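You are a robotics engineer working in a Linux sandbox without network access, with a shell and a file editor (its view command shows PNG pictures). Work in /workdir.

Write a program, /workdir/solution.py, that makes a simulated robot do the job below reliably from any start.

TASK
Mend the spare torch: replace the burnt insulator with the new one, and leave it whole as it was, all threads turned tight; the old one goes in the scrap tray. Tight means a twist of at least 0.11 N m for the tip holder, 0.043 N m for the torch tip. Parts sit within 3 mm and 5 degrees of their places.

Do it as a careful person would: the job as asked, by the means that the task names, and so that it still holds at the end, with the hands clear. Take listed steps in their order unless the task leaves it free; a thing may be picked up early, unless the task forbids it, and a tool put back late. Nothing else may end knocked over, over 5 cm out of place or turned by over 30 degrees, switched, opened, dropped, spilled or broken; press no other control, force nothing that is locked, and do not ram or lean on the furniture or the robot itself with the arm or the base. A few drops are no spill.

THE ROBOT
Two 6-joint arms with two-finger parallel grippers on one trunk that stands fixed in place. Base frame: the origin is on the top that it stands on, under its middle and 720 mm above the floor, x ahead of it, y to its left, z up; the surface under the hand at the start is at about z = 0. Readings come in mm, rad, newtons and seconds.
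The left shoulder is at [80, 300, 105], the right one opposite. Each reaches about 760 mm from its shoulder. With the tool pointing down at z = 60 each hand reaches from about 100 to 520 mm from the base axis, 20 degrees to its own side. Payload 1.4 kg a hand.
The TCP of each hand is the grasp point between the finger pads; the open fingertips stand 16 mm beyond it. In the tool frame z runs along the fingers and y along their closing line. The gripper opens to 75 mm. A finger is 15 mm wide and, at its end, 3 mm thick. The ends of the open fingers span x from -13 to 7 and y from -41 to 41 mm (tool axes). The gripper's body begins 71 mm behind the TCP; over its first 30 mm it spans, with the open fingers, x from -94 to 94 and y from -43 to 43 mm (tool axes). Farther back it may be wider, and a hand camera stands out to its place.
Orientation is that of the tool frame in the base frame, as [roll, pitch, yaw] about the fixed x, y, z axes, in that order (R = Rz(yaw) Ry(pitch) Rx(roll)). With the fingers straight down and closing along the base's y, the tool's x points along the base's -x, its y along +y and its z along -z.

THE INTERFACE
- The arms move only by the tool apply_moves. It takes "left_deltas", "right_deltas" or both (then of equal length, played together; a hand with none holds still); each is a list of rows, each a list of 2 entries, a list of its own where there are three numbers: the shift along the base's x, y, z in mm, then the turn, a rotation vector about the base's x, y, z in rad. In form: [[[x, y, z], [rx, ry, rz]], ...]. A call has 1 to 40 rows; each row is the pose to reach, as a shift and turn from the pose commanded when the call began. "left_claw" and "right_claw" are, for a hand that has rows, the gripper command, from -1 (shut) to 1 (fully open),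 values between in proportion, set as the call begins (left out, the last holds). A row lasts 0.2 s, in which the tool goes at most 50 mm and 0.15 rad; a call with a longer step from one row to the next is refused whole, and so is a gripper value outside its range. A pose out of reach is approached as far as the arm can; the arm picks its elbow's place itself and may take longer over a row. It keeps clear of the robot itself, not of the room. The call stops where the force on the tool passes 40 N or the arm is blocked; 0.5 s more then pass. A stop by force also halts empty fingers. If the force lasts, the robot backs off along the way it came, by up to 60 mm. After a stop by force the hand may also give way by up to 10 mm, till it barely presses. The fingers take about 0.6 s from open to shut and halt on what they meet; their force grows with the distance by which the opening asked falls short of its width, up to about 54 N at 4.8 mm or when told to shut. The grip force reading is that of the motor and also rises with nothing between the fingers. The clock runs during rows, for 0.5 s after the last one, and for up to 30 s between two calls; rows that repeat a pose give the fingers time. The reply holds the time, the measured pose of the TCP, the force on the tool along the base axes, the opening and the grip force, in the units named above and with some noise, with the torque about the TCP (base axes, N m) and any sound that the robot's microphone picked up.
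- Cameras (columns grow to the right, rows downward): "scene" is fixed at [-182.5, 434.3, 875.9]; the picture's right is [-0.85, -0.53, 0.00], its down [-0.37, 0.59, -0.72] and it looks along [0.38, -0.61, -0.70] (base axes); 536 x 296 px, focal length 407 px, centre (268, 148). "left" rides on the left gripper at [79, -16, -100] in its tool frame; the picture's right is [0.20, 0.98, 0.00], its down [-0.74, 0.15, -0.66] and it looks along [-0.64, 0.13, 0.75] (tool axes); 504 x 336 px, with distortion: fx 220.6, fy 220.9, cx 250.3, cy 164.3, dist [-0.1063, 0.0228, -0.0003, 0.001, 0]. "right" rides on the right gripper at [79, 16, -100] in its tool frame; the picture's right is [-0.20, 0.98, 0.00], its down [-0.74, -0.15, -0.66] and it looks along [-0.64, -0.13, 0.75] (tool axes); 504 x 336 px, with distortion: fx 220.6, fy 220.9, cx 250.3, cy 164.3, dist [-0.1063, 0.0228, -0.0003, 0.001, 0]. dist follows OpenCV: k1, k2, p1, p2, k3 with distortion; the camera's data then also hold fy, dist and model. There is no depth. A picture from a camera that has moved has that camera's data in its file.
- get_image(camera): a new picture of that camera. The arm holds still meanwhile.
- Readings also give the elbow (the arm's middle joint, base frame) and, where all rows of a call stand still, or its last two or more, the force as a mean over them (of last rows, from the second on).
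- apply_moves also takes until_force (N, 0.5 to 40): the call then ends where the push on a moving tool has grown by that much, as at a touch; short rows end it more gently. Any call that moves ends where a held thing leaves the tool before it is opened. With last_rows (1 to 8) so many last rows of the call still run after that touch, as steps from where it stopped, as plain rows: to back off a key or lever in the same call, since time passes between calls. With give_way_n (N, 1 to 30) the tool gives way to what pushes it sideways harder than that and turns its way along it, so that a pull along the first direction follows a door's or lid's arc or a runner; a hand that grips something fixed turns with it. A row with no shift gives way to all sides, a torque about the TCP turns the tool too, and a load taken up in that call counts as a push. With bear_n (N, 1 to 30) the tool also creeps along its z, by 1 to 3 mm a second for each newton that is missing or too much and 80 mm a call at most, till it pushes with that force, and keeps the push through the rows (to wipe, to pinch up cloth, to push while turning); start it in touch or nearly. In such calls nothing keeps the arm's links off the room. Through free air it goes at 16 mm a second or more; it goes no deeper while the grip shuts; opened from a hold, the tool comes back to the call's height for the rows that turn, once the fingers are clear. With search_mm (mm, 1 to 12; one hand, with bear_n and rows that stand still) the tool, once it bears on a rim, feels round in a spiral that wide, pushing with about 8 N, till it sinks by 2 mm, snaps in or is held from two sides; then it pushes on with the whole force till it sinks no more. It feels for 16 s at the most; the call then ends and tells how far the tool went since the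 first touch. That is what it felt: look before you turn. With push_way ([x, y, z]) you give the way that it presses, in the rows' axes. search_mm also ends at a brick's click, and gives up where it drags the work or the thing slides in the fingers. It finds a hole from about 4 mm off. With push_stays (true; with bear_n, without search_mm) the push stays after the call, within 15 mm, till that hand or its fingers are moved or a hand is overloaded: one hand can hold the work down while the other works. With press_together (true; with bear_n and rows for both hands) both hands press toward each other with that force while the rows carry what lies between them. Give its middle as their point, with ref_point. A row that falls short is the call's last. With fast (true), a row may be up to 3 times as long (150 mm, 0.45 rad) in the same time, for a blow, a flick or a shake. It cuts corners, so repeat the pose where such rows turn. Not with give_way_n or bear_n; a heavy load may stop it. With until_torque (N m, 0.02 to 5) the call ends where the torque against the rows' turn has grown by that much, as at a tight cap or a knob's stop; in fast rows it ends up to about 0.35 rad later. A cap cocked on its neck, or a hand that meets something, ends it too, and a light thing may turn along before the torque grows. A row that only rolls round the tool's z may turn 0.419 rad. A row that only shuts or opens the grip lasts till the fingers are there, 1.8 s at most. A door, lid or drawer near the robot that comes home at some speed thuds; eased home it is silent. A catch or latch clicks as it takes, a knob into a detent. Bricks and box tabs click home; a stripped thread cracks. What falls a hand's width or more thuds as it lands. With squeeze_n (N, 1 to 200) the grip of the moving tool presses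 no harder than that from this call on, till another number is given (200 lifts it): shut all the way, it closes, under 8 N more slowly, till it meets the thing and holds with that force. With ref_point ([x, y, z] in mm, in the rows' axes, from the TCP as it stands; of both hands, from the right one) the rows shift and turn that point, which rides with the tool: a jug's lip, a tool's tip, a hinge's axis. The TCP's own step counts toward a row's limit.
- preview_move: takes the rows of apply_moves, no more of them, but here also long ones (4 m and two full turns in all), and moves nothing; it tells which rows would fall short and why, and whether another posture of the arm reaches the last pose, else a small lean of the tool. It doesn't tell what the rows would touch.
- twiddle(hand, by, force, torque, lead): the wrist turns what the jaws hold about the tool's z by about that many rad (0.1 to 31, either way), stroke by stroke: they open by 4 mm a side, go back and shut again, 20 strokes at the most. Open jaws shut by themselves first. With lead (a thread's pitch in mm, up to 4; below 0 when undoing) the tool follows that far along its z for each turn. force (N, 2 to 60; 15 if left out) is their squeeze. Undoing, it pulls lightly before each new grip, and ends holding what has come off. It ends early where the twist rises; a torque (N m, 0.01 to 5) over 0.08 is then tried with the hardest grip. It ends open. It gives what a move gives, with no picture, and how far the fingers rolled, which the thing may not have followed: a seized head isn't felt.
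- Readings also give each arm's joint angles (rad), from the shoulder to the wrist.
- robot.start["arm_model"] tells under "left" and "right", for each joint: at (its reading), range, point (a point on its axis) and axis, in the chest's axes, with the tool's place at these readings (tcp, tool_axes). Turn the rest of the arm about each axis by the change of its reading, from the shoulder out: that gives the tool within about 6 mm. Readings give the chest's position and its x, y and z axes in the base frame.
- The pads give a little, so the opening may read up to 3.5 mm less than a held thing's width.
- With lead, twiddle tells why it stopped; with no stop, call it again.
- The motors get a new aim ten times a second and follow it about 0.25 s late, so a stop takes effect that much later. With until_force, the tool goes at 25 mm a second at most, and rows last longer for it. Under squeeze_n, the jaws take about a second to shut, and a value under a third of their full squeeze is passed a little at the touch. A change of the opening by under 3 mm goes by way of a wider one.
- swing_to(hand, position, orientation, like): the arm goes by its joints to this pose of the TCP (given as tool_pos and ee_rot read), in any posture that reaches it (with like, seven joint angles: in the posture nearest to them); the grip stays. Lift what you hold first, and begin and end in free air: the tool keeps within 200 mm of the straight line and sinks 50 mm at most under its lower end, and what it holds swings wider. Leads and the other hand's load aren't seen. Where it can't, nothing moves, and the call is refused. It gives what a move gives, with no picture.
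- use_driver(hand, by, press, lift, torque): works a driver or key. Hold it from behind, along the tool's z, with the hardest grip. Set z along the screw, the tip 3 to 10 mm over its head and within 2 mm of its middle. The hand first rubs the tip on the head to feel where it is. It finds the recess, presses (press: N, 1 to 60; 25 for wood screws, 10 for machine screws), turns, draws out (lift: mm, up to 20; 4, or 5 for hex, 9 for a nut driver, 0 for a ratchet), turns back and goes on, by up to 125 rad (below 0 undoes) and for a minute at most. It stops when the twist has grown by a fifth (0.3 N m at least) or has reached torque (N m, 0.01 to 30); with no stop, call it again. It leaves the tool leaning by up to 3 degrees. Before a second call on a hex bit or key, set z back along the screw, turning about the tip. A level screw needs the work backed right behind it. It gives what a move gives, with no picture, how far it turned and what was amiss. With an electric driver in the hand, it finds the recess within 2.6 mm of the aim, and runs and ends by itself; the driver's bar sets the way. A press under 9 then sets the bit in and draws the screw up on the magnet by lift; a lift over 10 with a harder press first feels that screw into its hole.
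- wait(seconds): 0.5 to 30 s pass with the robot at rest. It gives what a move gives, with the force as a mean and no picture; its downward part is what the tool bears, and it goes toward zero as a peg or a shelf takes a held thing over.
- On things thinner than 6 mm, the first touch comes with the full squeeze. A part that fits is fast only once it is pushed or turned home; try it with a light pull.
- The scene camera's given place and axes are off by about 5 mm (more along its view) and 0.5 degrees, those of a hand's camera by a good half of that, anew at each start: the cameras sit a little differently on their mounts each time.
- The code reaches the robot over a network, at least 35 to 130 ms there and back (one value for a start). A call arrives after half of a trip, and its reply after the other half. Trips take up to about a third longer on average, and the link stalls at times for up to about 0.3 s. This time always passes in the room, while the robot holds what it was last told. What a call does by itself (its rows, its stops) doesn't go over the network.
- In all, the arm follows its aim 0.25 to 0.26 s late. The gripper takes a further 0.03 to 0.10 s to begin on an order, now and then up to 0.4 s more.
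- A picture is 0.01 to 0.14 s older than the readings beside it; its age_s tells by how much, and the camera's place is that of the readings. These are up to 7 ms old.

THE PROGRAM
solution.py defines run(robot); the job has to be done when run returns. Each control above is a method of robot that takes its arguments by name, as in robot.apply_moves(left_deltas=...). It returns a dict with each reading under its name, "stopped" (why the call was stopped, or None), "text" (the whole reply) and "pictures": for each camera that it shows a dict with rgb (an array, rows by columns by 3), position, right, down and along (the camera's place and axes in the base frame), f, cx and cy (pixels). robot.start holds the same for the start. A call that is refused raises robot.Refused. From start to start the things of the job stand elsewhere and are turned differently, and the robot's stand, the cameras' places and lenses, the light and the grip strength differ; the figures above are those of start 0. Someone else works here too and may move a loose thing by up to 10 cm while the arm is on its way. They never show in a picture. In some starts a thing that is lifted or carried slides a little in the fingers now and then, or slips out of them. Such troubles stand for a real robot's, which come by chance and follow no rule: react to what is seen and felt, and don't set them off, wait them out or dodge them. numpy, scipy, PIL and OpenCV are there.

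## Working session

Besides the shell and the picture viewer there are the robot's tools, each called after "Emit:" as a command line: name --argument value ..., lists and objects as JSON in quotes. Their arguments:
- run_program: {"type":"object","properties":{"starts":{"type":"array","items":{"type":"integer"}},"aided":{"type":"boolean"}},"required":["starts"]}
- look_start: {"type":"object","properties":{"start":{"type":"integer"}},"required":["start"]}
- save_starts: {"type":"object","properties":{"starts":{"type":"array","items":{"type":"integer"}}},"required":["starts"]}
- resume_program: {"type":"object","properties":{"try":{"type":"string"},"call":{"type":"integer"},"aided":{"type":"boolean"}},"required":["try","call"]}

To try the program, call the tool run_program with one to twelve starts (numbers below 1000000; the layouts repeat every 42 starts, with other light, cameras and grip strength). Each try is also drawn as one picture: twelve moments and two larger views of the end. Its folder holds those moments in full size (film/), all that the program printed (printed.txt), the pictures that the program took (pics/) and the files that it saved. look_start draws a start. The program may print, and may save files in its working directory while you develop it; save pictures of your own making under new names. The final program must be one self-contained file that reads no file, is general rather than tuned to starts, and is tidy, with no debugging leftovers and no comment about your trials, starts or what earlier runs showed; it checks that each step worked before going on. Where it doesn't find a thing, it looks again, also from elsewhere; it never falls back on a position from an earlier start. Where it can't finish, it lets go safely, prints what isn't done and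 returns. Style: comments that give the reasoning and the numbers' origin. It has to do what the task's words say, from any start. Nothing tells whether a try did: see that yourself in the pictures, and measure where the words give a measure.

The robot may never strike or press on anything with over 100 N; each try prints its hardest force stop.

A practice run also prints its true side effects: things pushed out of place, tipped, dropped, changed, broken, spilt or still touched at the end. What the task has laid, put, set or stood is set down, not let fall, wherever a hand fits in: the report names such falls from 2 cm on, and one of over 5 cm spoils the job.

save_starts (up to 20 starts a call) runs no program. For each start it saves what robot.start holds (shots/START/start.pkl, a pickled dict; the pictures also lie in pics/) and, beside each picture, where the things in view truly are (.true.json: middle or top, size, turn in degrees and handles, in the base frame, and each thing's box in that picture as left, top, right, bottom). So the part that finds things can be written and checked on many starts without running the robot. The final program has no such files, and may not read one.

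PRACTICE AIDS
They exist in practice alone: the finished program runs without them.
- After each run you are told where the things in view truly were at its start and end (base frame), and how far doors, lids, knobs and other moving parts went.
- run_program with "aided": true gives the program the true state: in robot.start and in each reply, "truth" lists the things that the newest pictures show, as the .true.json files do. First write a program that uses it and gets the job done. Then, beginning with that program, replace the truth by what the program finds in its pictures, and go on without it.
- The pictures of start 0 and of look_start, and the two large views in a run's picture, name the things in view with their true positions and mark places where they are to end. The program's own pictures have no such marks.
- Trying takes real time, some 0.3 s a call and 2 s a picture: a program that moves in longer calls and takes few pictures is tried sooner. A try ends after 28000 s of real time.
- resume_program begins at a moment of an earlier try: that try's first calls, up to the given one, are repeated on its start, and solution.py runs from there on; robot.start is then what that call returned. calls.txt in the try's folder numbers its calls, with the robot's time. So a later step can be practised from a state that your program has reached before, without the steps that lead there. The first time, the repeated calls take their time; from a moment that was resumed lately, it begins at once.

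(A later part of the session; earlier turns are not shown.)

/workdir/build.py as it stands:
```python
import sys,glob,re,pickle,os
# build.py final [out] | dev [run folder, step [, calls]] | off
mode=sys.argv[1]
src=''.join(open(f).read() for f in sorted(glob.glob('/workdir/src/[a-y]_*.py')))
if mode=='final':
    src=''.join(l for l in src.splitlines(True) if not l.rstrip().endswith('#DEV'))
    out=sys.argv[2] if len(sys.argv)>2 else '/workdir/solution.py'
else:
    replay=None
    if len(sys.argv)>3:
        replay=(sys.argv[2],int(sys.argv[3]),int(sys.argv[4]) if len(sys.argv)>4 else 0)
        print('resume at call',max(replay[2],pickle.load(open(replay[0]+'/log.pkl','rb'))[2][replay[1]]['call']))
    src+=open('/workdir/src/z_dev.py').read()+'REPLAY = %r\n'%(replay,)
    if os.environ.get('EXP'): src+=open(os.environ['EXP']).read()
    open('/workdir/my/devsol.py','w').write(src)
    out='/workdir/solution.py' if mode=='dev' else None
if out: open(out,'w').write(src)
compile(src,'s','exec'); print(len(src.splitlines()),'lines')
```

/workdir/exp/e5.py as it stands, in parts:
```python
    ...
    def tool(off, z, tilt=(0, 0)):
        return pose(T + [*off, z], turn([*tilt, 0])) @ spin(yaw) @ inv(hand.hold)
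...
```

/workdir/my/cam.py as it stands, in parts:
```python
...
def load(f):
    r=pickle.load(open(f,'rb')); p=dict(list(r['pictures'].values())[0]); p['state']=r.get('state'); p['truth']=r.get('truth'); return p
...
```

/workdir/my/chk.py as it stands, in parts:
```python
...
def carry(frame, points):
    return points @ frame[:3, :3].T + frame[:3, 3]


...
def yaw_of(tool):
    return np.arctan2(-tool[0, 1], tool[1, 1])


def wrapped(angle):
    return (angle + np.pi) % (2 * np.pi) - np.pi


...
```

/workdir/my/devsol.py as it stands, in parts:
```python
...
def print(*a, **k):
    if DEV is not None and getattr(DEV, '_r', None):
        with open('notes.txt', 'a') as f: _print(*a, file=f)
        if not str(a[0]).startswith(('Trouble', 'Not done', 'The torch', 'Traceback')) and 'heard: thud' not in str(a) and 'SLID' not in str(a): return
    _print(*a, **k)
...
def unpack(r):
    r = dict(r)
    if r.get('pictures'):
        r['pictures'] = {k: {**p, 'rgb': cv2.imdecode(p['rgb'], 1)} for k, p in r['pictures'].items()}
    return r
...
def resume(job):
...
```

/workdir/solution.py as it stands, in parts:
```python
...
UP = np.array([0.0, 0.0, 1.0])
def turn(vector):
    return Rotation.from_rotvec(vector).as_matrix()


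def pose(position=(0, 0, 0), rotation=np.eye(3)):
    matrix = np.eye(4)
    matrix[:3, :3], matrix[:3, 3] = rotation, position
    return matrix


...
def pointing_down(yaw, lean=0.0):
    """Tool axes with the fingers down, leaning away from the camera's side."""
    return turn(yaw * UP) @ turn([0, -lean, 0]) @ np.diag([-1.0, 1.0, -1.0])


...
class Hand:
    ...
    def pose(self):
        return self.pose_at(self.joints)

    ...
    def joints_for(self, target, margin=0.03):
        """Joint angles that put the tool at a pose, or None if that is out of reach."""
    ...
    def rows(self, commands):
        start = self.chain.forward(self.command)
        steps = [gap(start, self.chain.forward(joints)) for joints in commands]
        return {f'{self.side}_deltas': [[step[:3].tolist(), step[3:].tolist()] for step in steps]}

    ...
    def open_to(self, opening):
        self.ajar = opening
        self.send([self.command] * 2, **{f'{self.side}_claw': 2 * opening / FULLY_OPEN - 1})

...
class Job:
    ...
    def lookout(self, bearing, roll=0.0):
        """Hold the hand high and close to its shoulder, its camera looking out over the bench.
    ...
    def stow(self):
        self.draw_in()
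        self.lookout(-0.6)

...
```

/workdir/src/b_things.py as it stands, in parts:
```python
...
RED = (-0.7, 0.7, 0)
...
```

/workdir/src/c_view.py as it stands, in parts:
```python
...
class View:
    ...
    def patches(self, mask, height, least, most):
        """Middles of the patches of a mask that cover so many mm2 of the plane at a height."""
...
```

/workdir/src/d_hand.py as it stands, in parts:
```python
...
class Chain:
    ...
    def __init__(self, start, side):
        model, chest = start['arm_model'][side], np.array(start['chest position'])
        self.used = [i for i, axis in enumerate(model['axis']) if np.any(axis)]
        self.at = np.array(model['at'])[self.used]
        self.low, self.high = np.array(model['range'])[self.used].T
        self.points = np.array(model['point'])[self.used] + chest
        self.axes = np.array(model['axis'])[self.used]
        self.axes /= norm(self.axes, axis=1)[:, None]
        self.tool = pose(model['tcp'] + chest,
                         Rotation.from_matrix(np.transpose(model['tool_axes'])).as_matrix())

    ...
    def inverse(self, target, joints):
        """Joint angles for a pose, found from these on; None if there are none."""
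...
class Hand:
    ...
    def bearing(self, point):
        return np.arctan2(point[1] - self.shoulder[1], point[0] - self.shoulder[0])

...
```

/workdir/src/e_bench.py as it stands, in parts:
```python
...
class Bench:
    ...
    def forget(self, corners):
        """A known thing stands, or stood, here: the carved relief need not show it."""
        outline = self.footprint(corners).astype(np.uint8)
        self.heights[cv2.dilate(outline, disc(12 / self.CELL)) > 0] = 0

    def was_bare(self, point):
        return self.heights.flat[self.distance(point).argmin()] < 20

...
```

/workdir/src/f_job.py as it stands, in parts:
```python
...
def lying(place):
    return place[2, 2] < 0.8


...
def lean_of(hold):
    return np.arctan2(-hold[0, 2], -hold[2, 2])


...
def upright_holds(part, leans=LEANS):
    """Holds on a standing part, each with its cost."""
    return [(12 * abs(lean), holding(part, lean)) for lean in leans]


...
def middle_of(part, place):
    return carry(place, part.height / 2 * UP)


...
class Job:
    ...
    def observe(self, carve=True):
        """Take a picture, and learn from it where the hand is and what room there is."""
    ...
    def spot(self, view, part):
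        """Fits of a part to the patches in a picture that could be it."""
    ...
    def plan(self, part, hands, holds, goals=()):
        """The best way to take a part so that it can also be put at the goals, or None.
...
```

View /workdir/my/m.png

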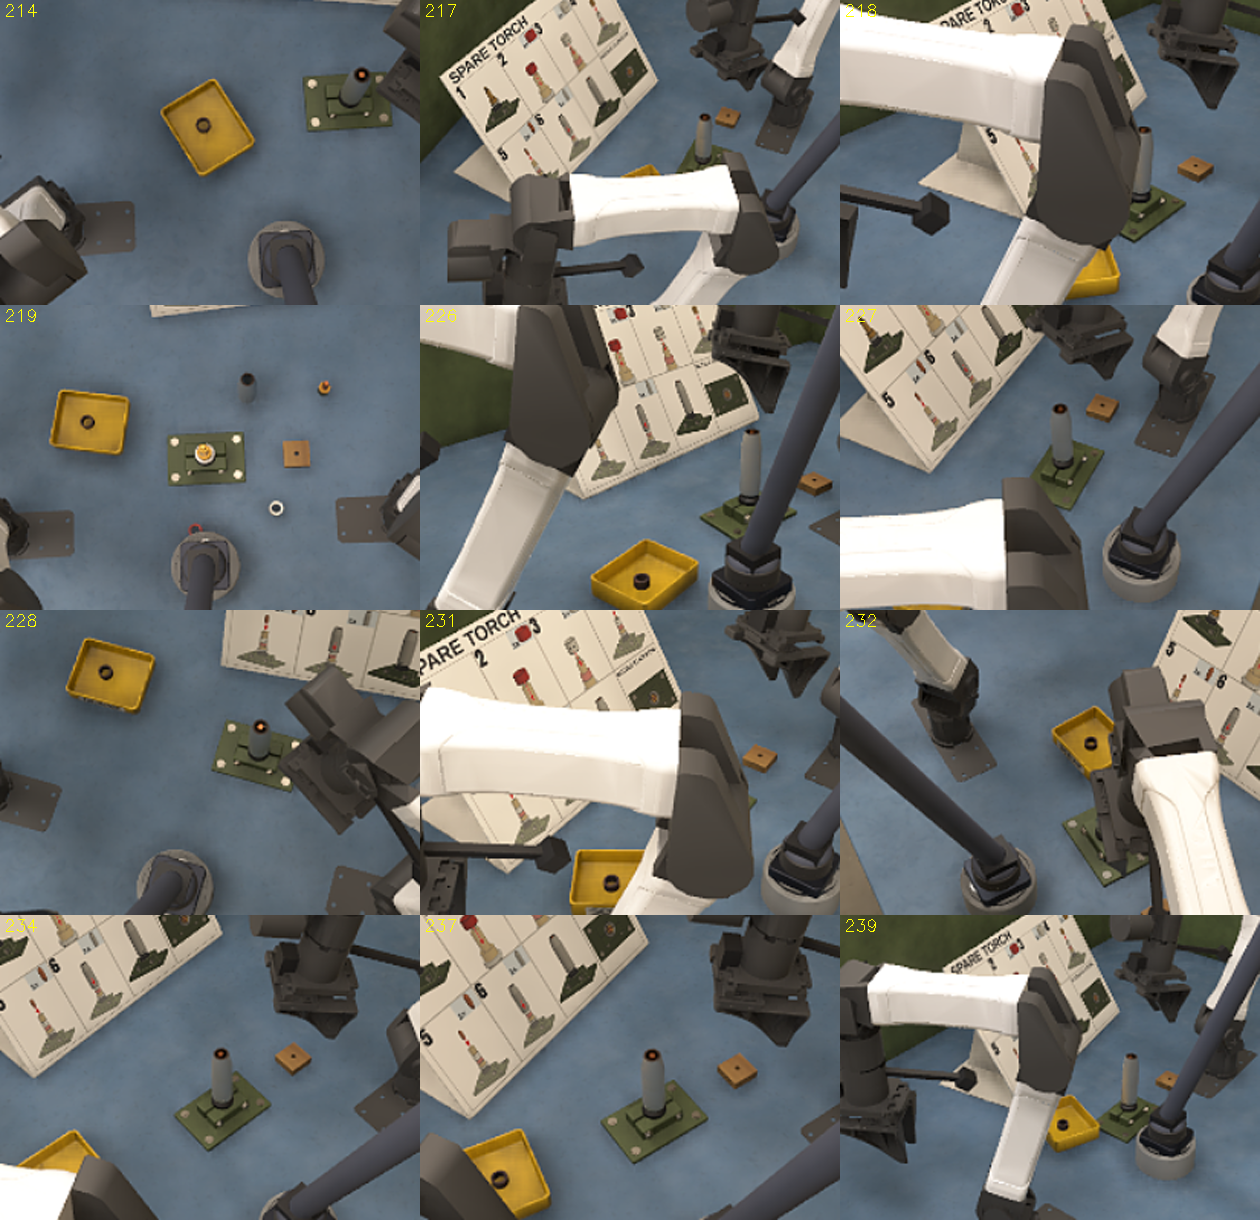

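```bash
cd /workdir && cat > my/traychk.py <<'EOF'
"""traychk.py folder x y [folder x y ...] -> my/m.png: last hand picture that shows a point"""
import sys,json,glob,cv2,numpy as np
a=sys.argv[1:]; ims=[]
for run,x,y in zip(a[::3],a[1::3],a[2::3]):
    got=[]
    for f in sorted(glob.glob(f'/workdir/runs/{run}/pics/*.json')):
        if 'true' in f or 'scene' in f: continue
        d=json.load(open(f)); q=np.array([d['right'],d['down'],d['along']])@(np.array([float(x),float(y),8])-d['position'])
        if q[2]>0:
            u=d['f']*q[0]/q[2]+d['cx']; v=d['f']*q[1]/q[2]+d['cy']
            if 40<u<464 and 30<v<230: got.append((f,u,v))
    for f,u,v in got[-2:]:
        c=cv2.getRectSubPix(cv2.imread(f[:-5]+'.png'),(160,130),(float(u),float(v)))[::-1,::-1]
        c=cv2.resize(c,None,fx=2,fy=2,interpolation=cv2.INTER_CUBIC); cv2.putText(c,run[-3:]+' '+f.split('/')[-1][:3],(4,16),0,.55,(0,255,255)); ims.append(c)
while len(ims)%4: ims.append(ims[0]*0)
cv2.imwrite('/workdir/my/m.png',np.vstack([np.hstack(ims[i:i+4]) for i in range(0,len(ims),4)]))
EOF
python my/traychk.py 046_start217 231 12 046_start227 220 135 046_start234 270 185
```

```text
(no output)
```

View /workdir/my/m.png

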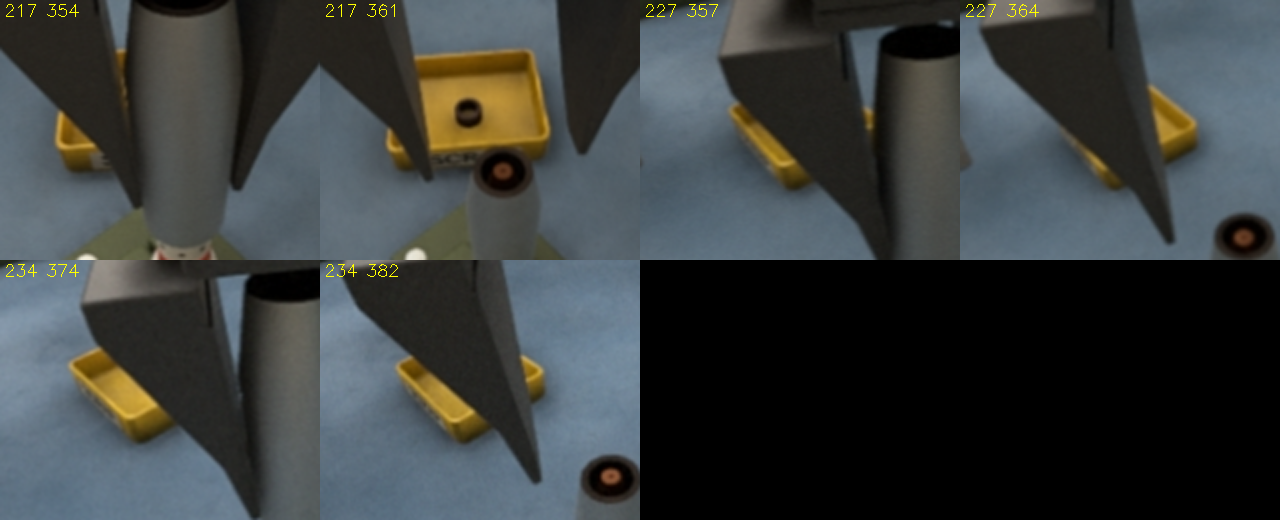

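```bash
cd /workdir && sed -i 's/for f,u,v in got\[-2:\]:/for f,u,v in got[-7::-7][:4]:/' my/traychk.py && python my/traychk.py 046_start227 220 135 046_start234 270 185
```

```text
(no output)
```

View /workdir/my/m.png

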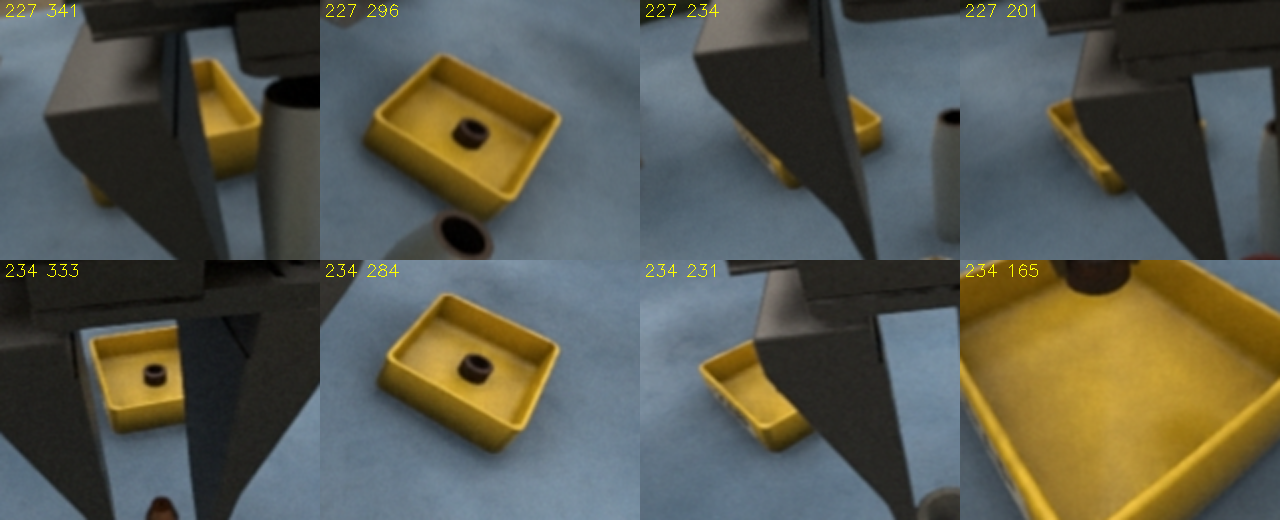

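```bash
cd /workdir && cp my/final_v2.py solution.py && cat >> solution.py <<'EOF'


def run(robot):
    job = Job(robot)
    for job.hand in job.hands[::-1]:
        job.hand.open_to(0)
        job.stow()
    hand = job.hand = job.hands[0]
    job.lookout(0.8)
    last = ['']
    def ok(target):
        joints = hand.joints_for(target)
        if joints is None:
            return None
        out = hand.joints_for(pose([60, 0, 30]) @ target)
        if out is None: out = joints - 0.3*np.eye(6)[0]
        path = [*np.linspace(hand.command, out, 8), joints]
        text = robot.preview_move(**hand.rows(path))['text']
        if 'fall short' in text: last[0] = text
        return 'fall short' not in text
    def least(make):
        lo, hi = 45.0, 93.0
        r = ok(make(hi))
        if not r: return r
        for _ in range(4):
            mid = (lo + hi) / 2
            if ok(make(mid)): hi = mid
            else: lo = mid
        return hi
    for opening in (0, 33):
        hand.open_to(opening)
        for az in (0.27, -0.5):
            radial = np.array([np.cos(az), np.sin(az), 0])
            for yaw in ((1.57, 2.1, 1.0, -1.57) if opening == 0 else (2.6, 3.14, 0)):
                row = []
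                for lean in (0, 0.3, 0.55, 0.8):
                    axes = turn(lean * np.cross(UP, radial)) @ pointing_down(az + yaw)
                    row.append(least(lambda r: pose(r * radial + 7 * UP - axes @ [0, 0, 16], axes)))
                print(opening, az, yaw, row)
    print(last[0][:700])
EOF
```

```text
(no output)
```

Emit:
run_program --starts '[219]' --aided true

```text
start 219: the program ran to its end; ended at 33 s after 168 calls; force stops 0; side effects: none; picture: runs/047_start219/film.png
truly, at the start (base frame, mm): new insulator middle [62.0, 88.0, 6.0], turned 68.0 degrees; torch nozzle middle [165.0, -5.0, 94.0], turned -90.0 degrees; scrap tray top [228.0, 171.0, 4.0], turned 80.0 degrees; leaflet middle [516.0, -127.0, 133.0], turned -85.0 degrees; scrap tray middle [228.0, 171.0, 14.0], turned 80.0 degrees
truly, at the end (base frame, mm): new insulator middle [62.0, 88.0, 6.0], turned 68.0 degrees; torch tip middle [165.0, -5.0, 123.0], turned -90.0 degrees; torch nozzle middle [165.0, -5.0, 94.0], turned -90.0 degrees; scrap tray top [228.0, 171.0, 4.0], turned 80.0 degrees; scrap tray middle [228.0, 171.0, 14.0], turned 80.0 degrees; leaflet middle [516.0, -127.0, 133.0], turned -85.0 degrees
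0 0.27 1.57 [None, 51.0, 48.0, None]
0 0.27 2.1 [None, 69.0, 54.0, None]
0 0.27 1.0 [69.0, 54.0, 48.0, None]
0 0.27 -1.57 [None, None, None, None]
0 -0.5 1.57 [69.0, 54.0, 48.0, 48.0]
0 -0.5 2.1 [90.0, 60.0, 54.0, 48.0]
0 -0.5 1.0 [66.0, 54.0, 48.0, 48.0]
0 -0.5 -1.57 [None, None, None, None]
33 0.27 2.6 [None, False, 69.0, None]
33 0.27 3.14 [None, 84.0, None, None]
33 0.27 0 [False, 60.0, 48.0, 48.0]
33 -0.5 2.6 [None, 87.0, 66.0, 60.0]
33 -0.5 3.14 [None, 78.0, 60.0, 51.0]
33 -0.5 0 [93.0, 51.0, 48.0, 48.0]
right hand would fall short: row 9 (row 9: the arm would meet the robot's body; short by 4.0 mm and 0.0 rad; no clear posture reaches the last pose from here)
```

```bash
cd /workdir && cat src/z_dev.py; cat > exp/short.py <<'EOF'
ATTEMPTS = 2
EOF
EXP=exp/short.py python build.py dev; grep -v "^ " runs/041_start173/printed.txt | cut -c1-150 | sed -n '1,200p' | grep -n "Trouble\|FIND\|plan new" | head -20
```

```text
# ---- development harness
import pickle, traceback, os, json, copy, time
np.set_printoptions(linewidth=200, precision=2, suppress=True)
DEV = None
_print = print
def print(*a, **k):
    if DEV is not None and getattr(DEV, '_r', None):
        with open('notes.txt', 'a') as f: _print(*a, file=f)
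        if not str(a[0]).startswith(('Trouble', 'Not done', 'The torch', 'Traceback')) and 'heard: thud' not in str(a) and 'SLID' not in str(a): return
    _print(*a, **k)
def note(*a):
    print(f'[{len(DEV.log):4d}]', *[f'{x:.2f}' if isinstance(x, (float, np.floating)) else (np.array(x) if isinstance(x, tuple) else x) for x in a], flush=True)
def extra(r):
    return [l for l in r['text'].split('\n') if not l.startswith(('left_', 'right_', 'chest', 'clock', 'truth')) and 'allow a turn' not in l]
def pack(r):
    r = dict(r)
    if r.get('pictures'):
        r['pictures'] = {k: {**p, 'rgb': cv2.imencode('.png', np.asarray(p['rgb']))[1]} for k, p in r['pictures'].items()}
    return r
def unpack(r):
    r = dict(r)
    if r.get('pictures'):
        r['pictures'] = {k: {**p, 'rgb': cv2.imdecode(p['rgb'], 1)} for k, p in r['pictures'].items()}
    return r
class EndOfLog(BaseException): pass
def checkpoint(job, index, name):
    note('STEP', index, name, 'cpu', time.process_time())
    parts = list(job.bench.parts)
    hands = [{k: (parts.index(v) if isinstance(v, Part) else v) for k, v in h.__dict__.items() if k not in ('robot', 'chain', 'reply')} for h in job.hands]
    DEV.states[index] = copy.deepcopy(dict(call=len(DEV.log), hands=hands, hand=job.hands.index(job.hand), parts=[{k: getattr(p, k) for k in ('place',)} for p in parts],
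        bench={k: v for k, v in job.bench.__dict__.items() if k not in ('parts', 'cells')}))
def resume(job):
    if DEV.step is None: return 0
    s = copy.deepcopy(DEV.states[DEV.step])
    for h, d in zip(job.hands, s['hands']):
        h.__dict__.update(d); h.__dict__.pop('lag', 0); h.part = None if h.part is None else job.bench.parts[h.part]
    job.hand = job.hands[s['hand']]
    for p, d in zip(job.bench.parts, s['parts']): p.__dict__.update(d)
    job.bench.__dict__.update(s['bench'])
    return DEV.step
class Dev:
    """replay = (folder, step, calls): state from that step's checkpoint, logged replies up to that call, then the robot"""
    def __init__(s, robot, replay=None):
        s._r = robot; s.log = []; s.old = []; s.states = {}; s.step = None
        s.Refused = robot.Refused if robot else type('Refused', (Exception,), {})
        if replay:
            start, old, s.states = pickle.load(open(f'/workdir/{replay[0]}/log.pkl', 'rb'))
            s.step = replay[1]; first = s.states[s.step]['call']
            s.start, s.old, s.log = unpack(start), old[:max(replay[2], first)], old[:first]
        else: s.start = robot.start
    def __getattr__(s, n):
        def g(**k):
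            if len(s.log) < len(s.old):
                name, _, r = s.old[len(s.log)]
                if name != n: raise EndOfLog(f'replay differs at {len(s.log)}: {name} / {n}')
                r = unpack(r)
            elif s._r is None: raise EndOfLog('end of log')
            else: r = getattr(s._r, n)(**k)
            s.log.append((n, k, pack(r)))
            if n == 'get_image' and r.get('truth'):
                print('         truth', '; '.join(f"{t['name']} {t['centre']}" + (f" tilt {t['tilt']}" if t.get('tilt') else '') for t in r['truth'] if 'centre' in t and t['name'] not in ('leaflet',)))
            if 'heard' in r.get('text', ''): print(f'[{len(s.log):4d}]', [l for l in extra(r) if 'heard' in l])
            return r
        return g
_run = run
def run(robot, replay=None):
    global DEV
    DEV = Dev(robot, replay or REPLAY)
    try: _run(DEV)
    except EndOfLog as e: print(e)
    except Exception: print(traceback.format_exc())
    finally:
        if robot: pickle.dump((pack(DEV.start), DEV.log, DEV.states), open('log.pkl', 'wb'))
2058 lines
1:Trouble in fitting the new insulator: the new insulator is not where it was.
2:Trouble in fitting the new insulator: the new insulator was not found.
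3:Trouble in fitting the new insulator: neither hand has a way to move the new insulator.
4:Trouble in fitting the new insulator: neither hand has a way to move the new insulator.
5:Trouble in fitting the new insulator: neither hand has a way to move the new insulator.
6:Trouble in fitting the new insulator: neither hand has a way to move the new insulator.
7:Trouble in fitting the new insulator: neither hand has a way to move the new insulator.
```

Emit:
run_program --starts '[219]' --aided true

```text
start 219: the program ran to its end; ended at 725 s after 339 calls; force stops 0; side effects: none; picture: runs/048_start219/film.png
truly, at the start (base frame, mm): new insulator middle [62.0, 88.0, 6.0], turned 68.0 degrees; torch nozzle middle [165.0, -5.0, 94.0], turned -90.0 degrees; scrap tray top [228.0, 171.0, 4.0], turned 80.0 degrees; leaflet middle [516.0, -127.0, 133.0], turned -85.0 degrees; scrap tray middle [228.0, 171.0, 14.0], turned 80.0 degrees
truly, at the end (base frame, mm): torch nozzle middle [165.0, -5.0, 94.0], turned -91.0 degrees; burnt insulator middle [233.0, 181.0, 10.0], turned -91.0 degrees; scrap tray top [228.0, 171.0, 4.0], turned 80.0 degrees; scrap tray middle [228.0, 171.0, 14.0], turned 80.0 degrees; leaflet middle [516.0, -127.0, 133.0], turned -85.0 degrees
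[ 139]   SLID
Trouble in fitting the gas diffuser: the gas diffuser is not where it was.
The torch is mended.
```

```bash
cd /workdir; grep "STEP\|park\|trunk?" runs/048_start219/notes.txt | cut -c1-130 | head -30; grep "truth" runs/048_start219/notes.txt | sed -n '45p' | cut -c1-400; cat my/rp.py; grep -n "STEP 5" -A60 runs/041_start173/notes.txt | grep -v "      go" | cut -c1-220 | grep -v "match\|seen" | head -20
```

```text
[   0] STEP 0 finding the things cpu 0.61
[  24] trunk? [14.68 21.26  0.  ] 0.53 32
[  24] trunk? [14.73 21.3   0.  ] 0.83 109
[  24] trunk? [14.66 21.18  0.  ] 0.79 125
[  24] STEP 1 taking the nozzle off cpu 5.19
[  38] park nozzle [276. -66.] 15.00 False
[  45] STEP 2 taking the tip holder off cpu 7.48
[ 103] park tip holder [ 276. -186.] 15.00 False
[ 110] STEP 3 taking the gas diffuser off cpu 10.62
[ 121] park gas diffuser [ 93. -90.] 13.44 False
[ 128] STEP 4 scrapping the burnt insulator cpu 12.38
[ 144] STEP 5 fitting the new insulator cpu 15.98
[ 171] STEP 6 fitting the gas diffuser cpu 24.90
[ 211] STEP 7 screwing the tip holder tight cpu 31.89
[ 294] STEP 8 making sure that the tip is tight cpu 35.54
[ 305] STEP 9 fitting the nozzle cpu 36.06
[ 337] STEP 10 clearing the hands cpu 38.36
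         truth new insulator [165.0, -5.0, 68.0]; gas diffuser [19.0, -135.0, 9.0]; torch nozzle [261.0, -77.0, 44.0]; scrap tray [228.0, 171.0, 14.0]
"""offline replay: from rp import *; job=replay('runs/014_start5',22)"""
import sys,io,contextlib; sys.path.insert(0,'/workdir/my')
import devsol
from devsol import *
VIEWS={}
def replay(folder,step=0,n=10**6,quiet=True):
    jobs=[]; init=Job.__init__; look=Hand.look
    def i2(s,r): init(s,r); jobs.append(s)
    def l2(s):
        v=look(s); VIEWS[len(devsol.DEV.log)]=v
        for k in sorted(VIEWS)[:-90]: del VIEWS[k]
        return v
    Job.__init__=i2; Hand.look=l2; VIEWS.clear()
    with contextlib.redirect_stdout(io.StringIO()) if quiet else contextlib.nullcontext(): devsol.run(None,(folder,step,n))
    Job.__init__=init; Hand.look=look
    return jobs[0]
def relief(job,pts=None):
    im=cv2.applyColorMap(np.clip(np.sqrt(job.bench.relief(job.hand))*13,0,255).astype(np.uint8),cv2.COLORMAP_TURBO)
    if pts is not None:
        c=np.rint((pts[:,:2]-Bench.CORNER)/Bench.CELL).astype(int); im[np.clip(c[:,0],0,239),np.clip(c[:,1],0,379)]=255
    return im[::-1,::-1].repeat(2,0).repeat(2,1)
def shot(v,box=None,sc=4,label='',which=None,gain=1.0):
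    im=np.clip(v.image*gain,0,255).astype(np.uint8)[...,::-1]
    D=v.drawn if which is None else [v.drawn[i] for i in which]
    if box is None: box=(190,60,400,260)
    x0,y0,x1,y1=box; im=cv2.resize(im[y0:y1,x0:x1],None,fx=sc,fy=sc,interpolation=cv2.INTER_CUBIC)
    for uv,met in D:
        for p,m in zip(uv,met):
            q=((p-[x0,y0]+.5)*sc).astype(int); cv2.circle(im,(int(q[0]),int(q[1])),1 if sc>3 else 0,(0,255,0) if m else (0,0,255),-1)
    im=im[::-1,::-1].copy(); cv2.putText(im,str(label),(4,16),0,.55,(0,255,255)); return im
def tile(ims,cols,out='/workdir/my/m.png'):
    h=max(i.shape[0] for i in ims); w=max(i.shape[1] for i in ims)
    ims=[cv2.copyMakeBorder(np.ascontiguousarray(i),0,h-i.shape[0],0,w-i.shape[1],0) for i in ims]
    while len(ims)%cols: ims.append(ims[0]*0)
    cv2.imwrite(out,np.vstack([np.hstack(ims[i:i+cols]) for i in range(0,len(ims),cols)]))
def states(run):
    """yields (job, view, state, truth in the job's frame)"""
    start,log,_=pickle.load(open(f'/workdir/runs/{run}/log.pkl','rb'))
    class R: pass
    R.start=unpack(start); job=Job(R)
    class D: log=[]
    devsol.DEV=D
    t0=[t for t in start.get('truth',[]) if t['name']=='torch nozzle']
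    for s in pickle.load(open(f'/workdir/runs/{run}/views.pkl','rb')):
        r=unpack(log[s['call']-1][2]); job.hand=h=job.hands[s['side']=='left']; b=job.bench
        v=View(r['pictures'][s['side']],s['tool'],s['mount'],s['opening']); v.anchored=s['anchored']
        b.torch,b.tray=s['torch'],s['tray']; h.part=None; h.hold=s['hold']; h.first_hold=s['first_hold']; h.opening=s['opening']
        for p in b.parts:
            p.place=s['places'][p.name]
            if p.name==s['held']: h.part=p
        T={t['name'].replace('torch nozzle','nozzle'):(np.array(t['centre'])-[*t0[0]['centre'][:2],0],t.get('tilt',0)) for t in r.get('truth',[]) if 'centre' in t} if t0 else {}
        yield job,v,s,T
if __name__=='__main__':
    replay(sys.argv[1],int(sys.argv[2]),int(sys.argv[3]) if len(sys.argv)>3 else 10**6,quiet=False)
180:[ 139] STEP 5 fitting the new insulator cpu 13.44
181-[ 139] plan new insulator ('right', np.float64(9.0), 'lean', np.float64(0.0), 'swing', np.float64(0.0))
182-[ 139] TAKE new insulator
183-[ 140] travel [-89.6   4.7  58. ] clear 15 at 127.07 127.07 11
184-         truth new insulator [28.0, -57.0, 6.0]; gas diffuser [306.0, -34.0, 9.0]; torch nozzle [307.0, -136.0, 44.0]; burnt insulator [196.0, 109.0, 10.0]; scrap tray [195.0, 105.0, 14.0]
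187-Trouble in fitting the new insulator: the new insulator is not where it was.
189-[ 145] FIND new insulator
190-         truth new insulator [28.0, -57.0, 6.0]; gas diffuser [306.0, -34.0, 9.0]; torch nozzle [307.0, -136.0, 44.0]; burnt insulator [196.0, 109.0, 10.0]; scrap tray [195.0, 105.0, 14.0]
194-[ 148] travel [ -94.92 -103.43  160.  ] clear 15 at 119.78 160.00 8
195-         truth tip holder [311.0, -256.0, 11.0]; torch tip [311.0, -256.0, 31.0]; torch nozzle [307.0, -136.0, 44.0]; scrap tray [195.0, 105.0, 14.0]
197-         truth gas diffuser [306.0, -34.0, 9.0]; tip holder [311.0, -256.0, 11.0]; torch tip [311.0, -256.0, 31.0]; torch nozzle [307.0, -136.0, 44.0]; scrap tray [195.0, 105.0, 14.0]
199-         truth new insulator [28.0, -57.0, 6.0]; tip holder [311.0, -256.0, 11.0]; torch tip [311.0, -256.0, 31.0]; torch nozzle [307.0, -136.0, 44.0]; burnt insulator [196.0, 109.0, 10.0]; scrap tray [195.0, 105.0, 
201-         truth tip holder [311.0, -256.0, 11.0]; torch tip [311.0, -256.0, 31.0]; torch nozzle [307.0, -136.0, 44.0]; burnt insulator [196.0, 109.0, 10.0]; scrap tray [195.0, 105.0, 14.0]
203-         truth new insulator [28.0, -57.0, 6.0]; gas diffuser [306.0, -34.0, 9.0]; tip holder [311.0, -256.0, 11.0]; torch tip [311.0, -256.0, 31.0]; torch nozzle [307.0, -136.0, 44.0]; burnt insulator [196.0, 109.0,
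205-         truth new insulator [28.0, -57.0, 6.0]; gas diffuser [306.0, -34.0, 9.0]; tip holder [311.0, -256.0, 11.0]; torch tip [311.0, -256.0, 31.0]; torch nozzle [307.0, -136.0, 44.0]; burnt insulator [196.0, 109.0,
207-[ 163] trunk? [-30. -30.   0.] 0.00 0
208-[ 163] trunk? [ 24. -26.   0.] 0.00 52
209-[ 163] trunk? [ -7.29 -10.3    0.  ] 0.76 72
210-[ 163] trunk? [ -8.01 -10.59   0.  ] 0.75 141
219-[ 163] travel [ -88.12 -106.26  160.  ] clear 15 at 190.56 160.00 4
```

```bash
cd /workdir && python build.py off && cat > my/t6.py <<'EOF'
from rp import *
import json,copy
start,log,states=pickle.load(open('/workdir/runs/048_start219/log.pkl','rb'))
class R:
    start=unpack(start)
    def get_image(s,camera): return {'pictures':{camera:s.pic}}
    def preview_move(s,**k): return {'text':''}
rob=R(); job=Job(rob)
class D: log=[]; step=5
D.states=states; devsol.DEV=D; resume(job)
mounts={h.side:h.mount for h in Job(rob).hands}
def load(n):
    side=n.split('_')[1]; f='/workdir/runs/046_start219/pics/'+n; d=json.load(open(f+'.json')); d['rgb']=cv2.imread(f+'.png')[...,::-1]
    h=job.hand=job.hands[side=='left']; rob.pic=d
    cam=pose(d['position'],Rotation.from_matrix(np.c_[d['right'],d['down'],d['along']]).as_matrix()); tool=cam@inv(mounts[side])
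    b=h.bearing(tool[:3,3]); h.joints=h.chain.inverse(tool,np.array([h.inward*b,.4,1.3,1.2,np.pi/2,h.inward*wrapped(b-yaw_of(tool))])); h.opening=75; h.part=None
    return job.observe()
if __name__=='__main__':
    job.new.place=None; ims=[]
    for n in sys.argv[1:]:
        print('==',n); v=load(n); v.drawn=[]
        fits=job.spot(v,job.new)
        for f in fits: print('  ->',middle_of(job.new,f.pose)-job.bench.trunk[:3,3],lying(f.pose),round(f.share,2),f.count, job.bench.was_bare(middle_of(job.new,f.pose)))
        print('patches',[p-job.bench.trunk[:3,3] for p in v.patches(v.colours[RED],0,1,1e5)])
EOF
cd my && python t6.py 209_right 212_right 217_right 219_right 225_right 2>&1 | cut -c1-170
```

```text
2057 lines
== 209_right
[   0]   seen [ 0.49  0.14 -0.04  0.34 -0.34 -0.21] 0.88 132 at [-100.91 -159.9   191.49]
[   0]   match new insulator  [-109.46   25.39    6.  ] 0.44 59
[   0]   match new insulator lying [-103.45   19.6    10.5 ] 0.53 36
  -> [55.39 13.79  6.  ] False 0.44 59 True
  -> [61.4  8.  10.5] True 0.53 36 True
patches [array([ 285.66, -202.62,    0.  ]), array([62.94, 18.37,  0.  ])]
== 212_right
[   0]   seen [-1.67  0.56  0.04  0.31  0.11  0.33] 0.97 157 at [ -59.35 -170.82  190.84]
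[   0]   match new insulator  [-109.73   25.63    6.  ] 0.63 49
[   0]   match new insulator lying [-108.06   20.11   10.5 ] 0.75 36
  -> [55.12 14.03  6.  ] False 0.63 49 True
  -> [56.79  8.51 10.5 ] True 0.75 36 True
patches [array([57.7 , 21.79,  0.  ]), array([ 279.29, -198.18,    0.  ])]
== 217_right
[   0]   seen [-1.03  0.2   0.58  0.08 -0.07  0.18] 0.97 154 at [ -21.27 -197.65  188.99]
[   0]   match new insulator  [-109.98   24.63    6.  ] 0.67 67
[   0]   match new insulator lying [-107.56   20.01   10.5 ] 0.68 47
  -> [54.87 13.03  6.  ] False 0.67 67 True
  -> [57.29  8.4  10.5 ] True 0.68 47 True
patches [array([ 278.87, -197.4 ,    0.  ]), array([57.  , 22.26,  0.  ])]
== 219_right
[   0]   seen no plate 0.99 70
[   0]   match new insulator  [-113.28   15.44    6.  ] 0.00 0
[   0]   match new insulator lying [-112.07    9.6    10.5 ] 0.00 0
patches [array([58.97, 20.63,  0.  ]), array([ 274.11, -195.03,    0.  ])]
== 225_right
[   0]   seen [-1.61  0.05  0.06  0.13  0.24 -0.07] 0.94 153 at [-102.2  -158.74  191.03]
[   0]   match new insulator  [-109.06   26.94    6.  ] 0.56 41
[   0]   match new insulator lying [-107.38   21.43   10.5 ] 0.74 31
[   0]   match new insulator  [ 107.14 -184.41    6.  ] 0.04 26
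[   0]   match new insulator lying [ 106.07 -184.87   10.5 ] 0.08 13
  -> [55.79 15.34  6.  ] False 0.56 41 True
  -> [57.47  9.83 10.5 ] True 0.74 31 True
patches [array([572.8 , -47.17,   0.  ]), array([59.84, 21.24,  0.  ]), array([ 299.63, -193.23,    0.  ]), array([ 279.48, -198.29,    0.  ])]
```

```bash
cd /workdir && cat > my/t7.py <<'EOF'
from t6 import *
devsol.note=lambda *a:None
b=job.bench; job.hand=job.hands[0]
for n in ['209_right','212_right','217_right','225_right']: load(n)
import time
for az in (-1.1,-.7,-.35,0,.26,.6,1.0):
    row=[]
    for r in (56,60,65,72):
        job.new.place=pose(b.trunk[:3,3]+[r*np.cos(az),r*np.sin(az),0]); b.forget(carry(job.new.place,job.new.corners))
        for b.grazing in (False,True):
            p=job.plan(job.new,job.hands,upright_holds(job.new,np.arange(-0.5,0.75,0.1)))
            if p: break
        row.append(p and f"{'G' if b.grazing else ' '}{p.hand.side[0]} sc{p.score:.0f} lean{lean_of(p.hold):.1f} yaw{wrapped(p.yaw-az):.2f}")
    print(az,row,flush=True)
EOF
cd my && time python t7.py
```

```text
-1.1 [None, None, 'Gr sc-4 lean0.7 yaw3.12', ' r sc-7 lean0.7 yaw3.11']
-0.7 [None, None, 'Gr sc-9 lean0.7 yaw-2.99', ' r sc-9 lean0.7 yaw-3.01']
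-0.35 [None, None, 'Gr sc-6 lean0.7 yaw-3.11', ' r sc-9 lean0.7 yaw3.02']
0 [None, None, 'Gr sc-18 lean0.7 yaw2.94', 'Gr sc-9 lean0.7 yaw2.79']
0.26 [None, None, 'Gl sc-18 lean-0.2 yaw0.45', ' l sc-21 lean0.7 yaw-3.04']
0.6 [None, 'Gr sc-6 lean-0.5 yaw0.05', 'Gr sc-3 lean-0.5 yaw0.04', ' r sc-3 lean-0.5 yaw0.02']
1.0 [None, None, 'Gr sc-3 lean-0.2 yaw-0.44', ' r sc-3 lean-0.2 yaw-0.45']
real	0m15.439s
user	0m15.518s
sys	0m0.108s
```

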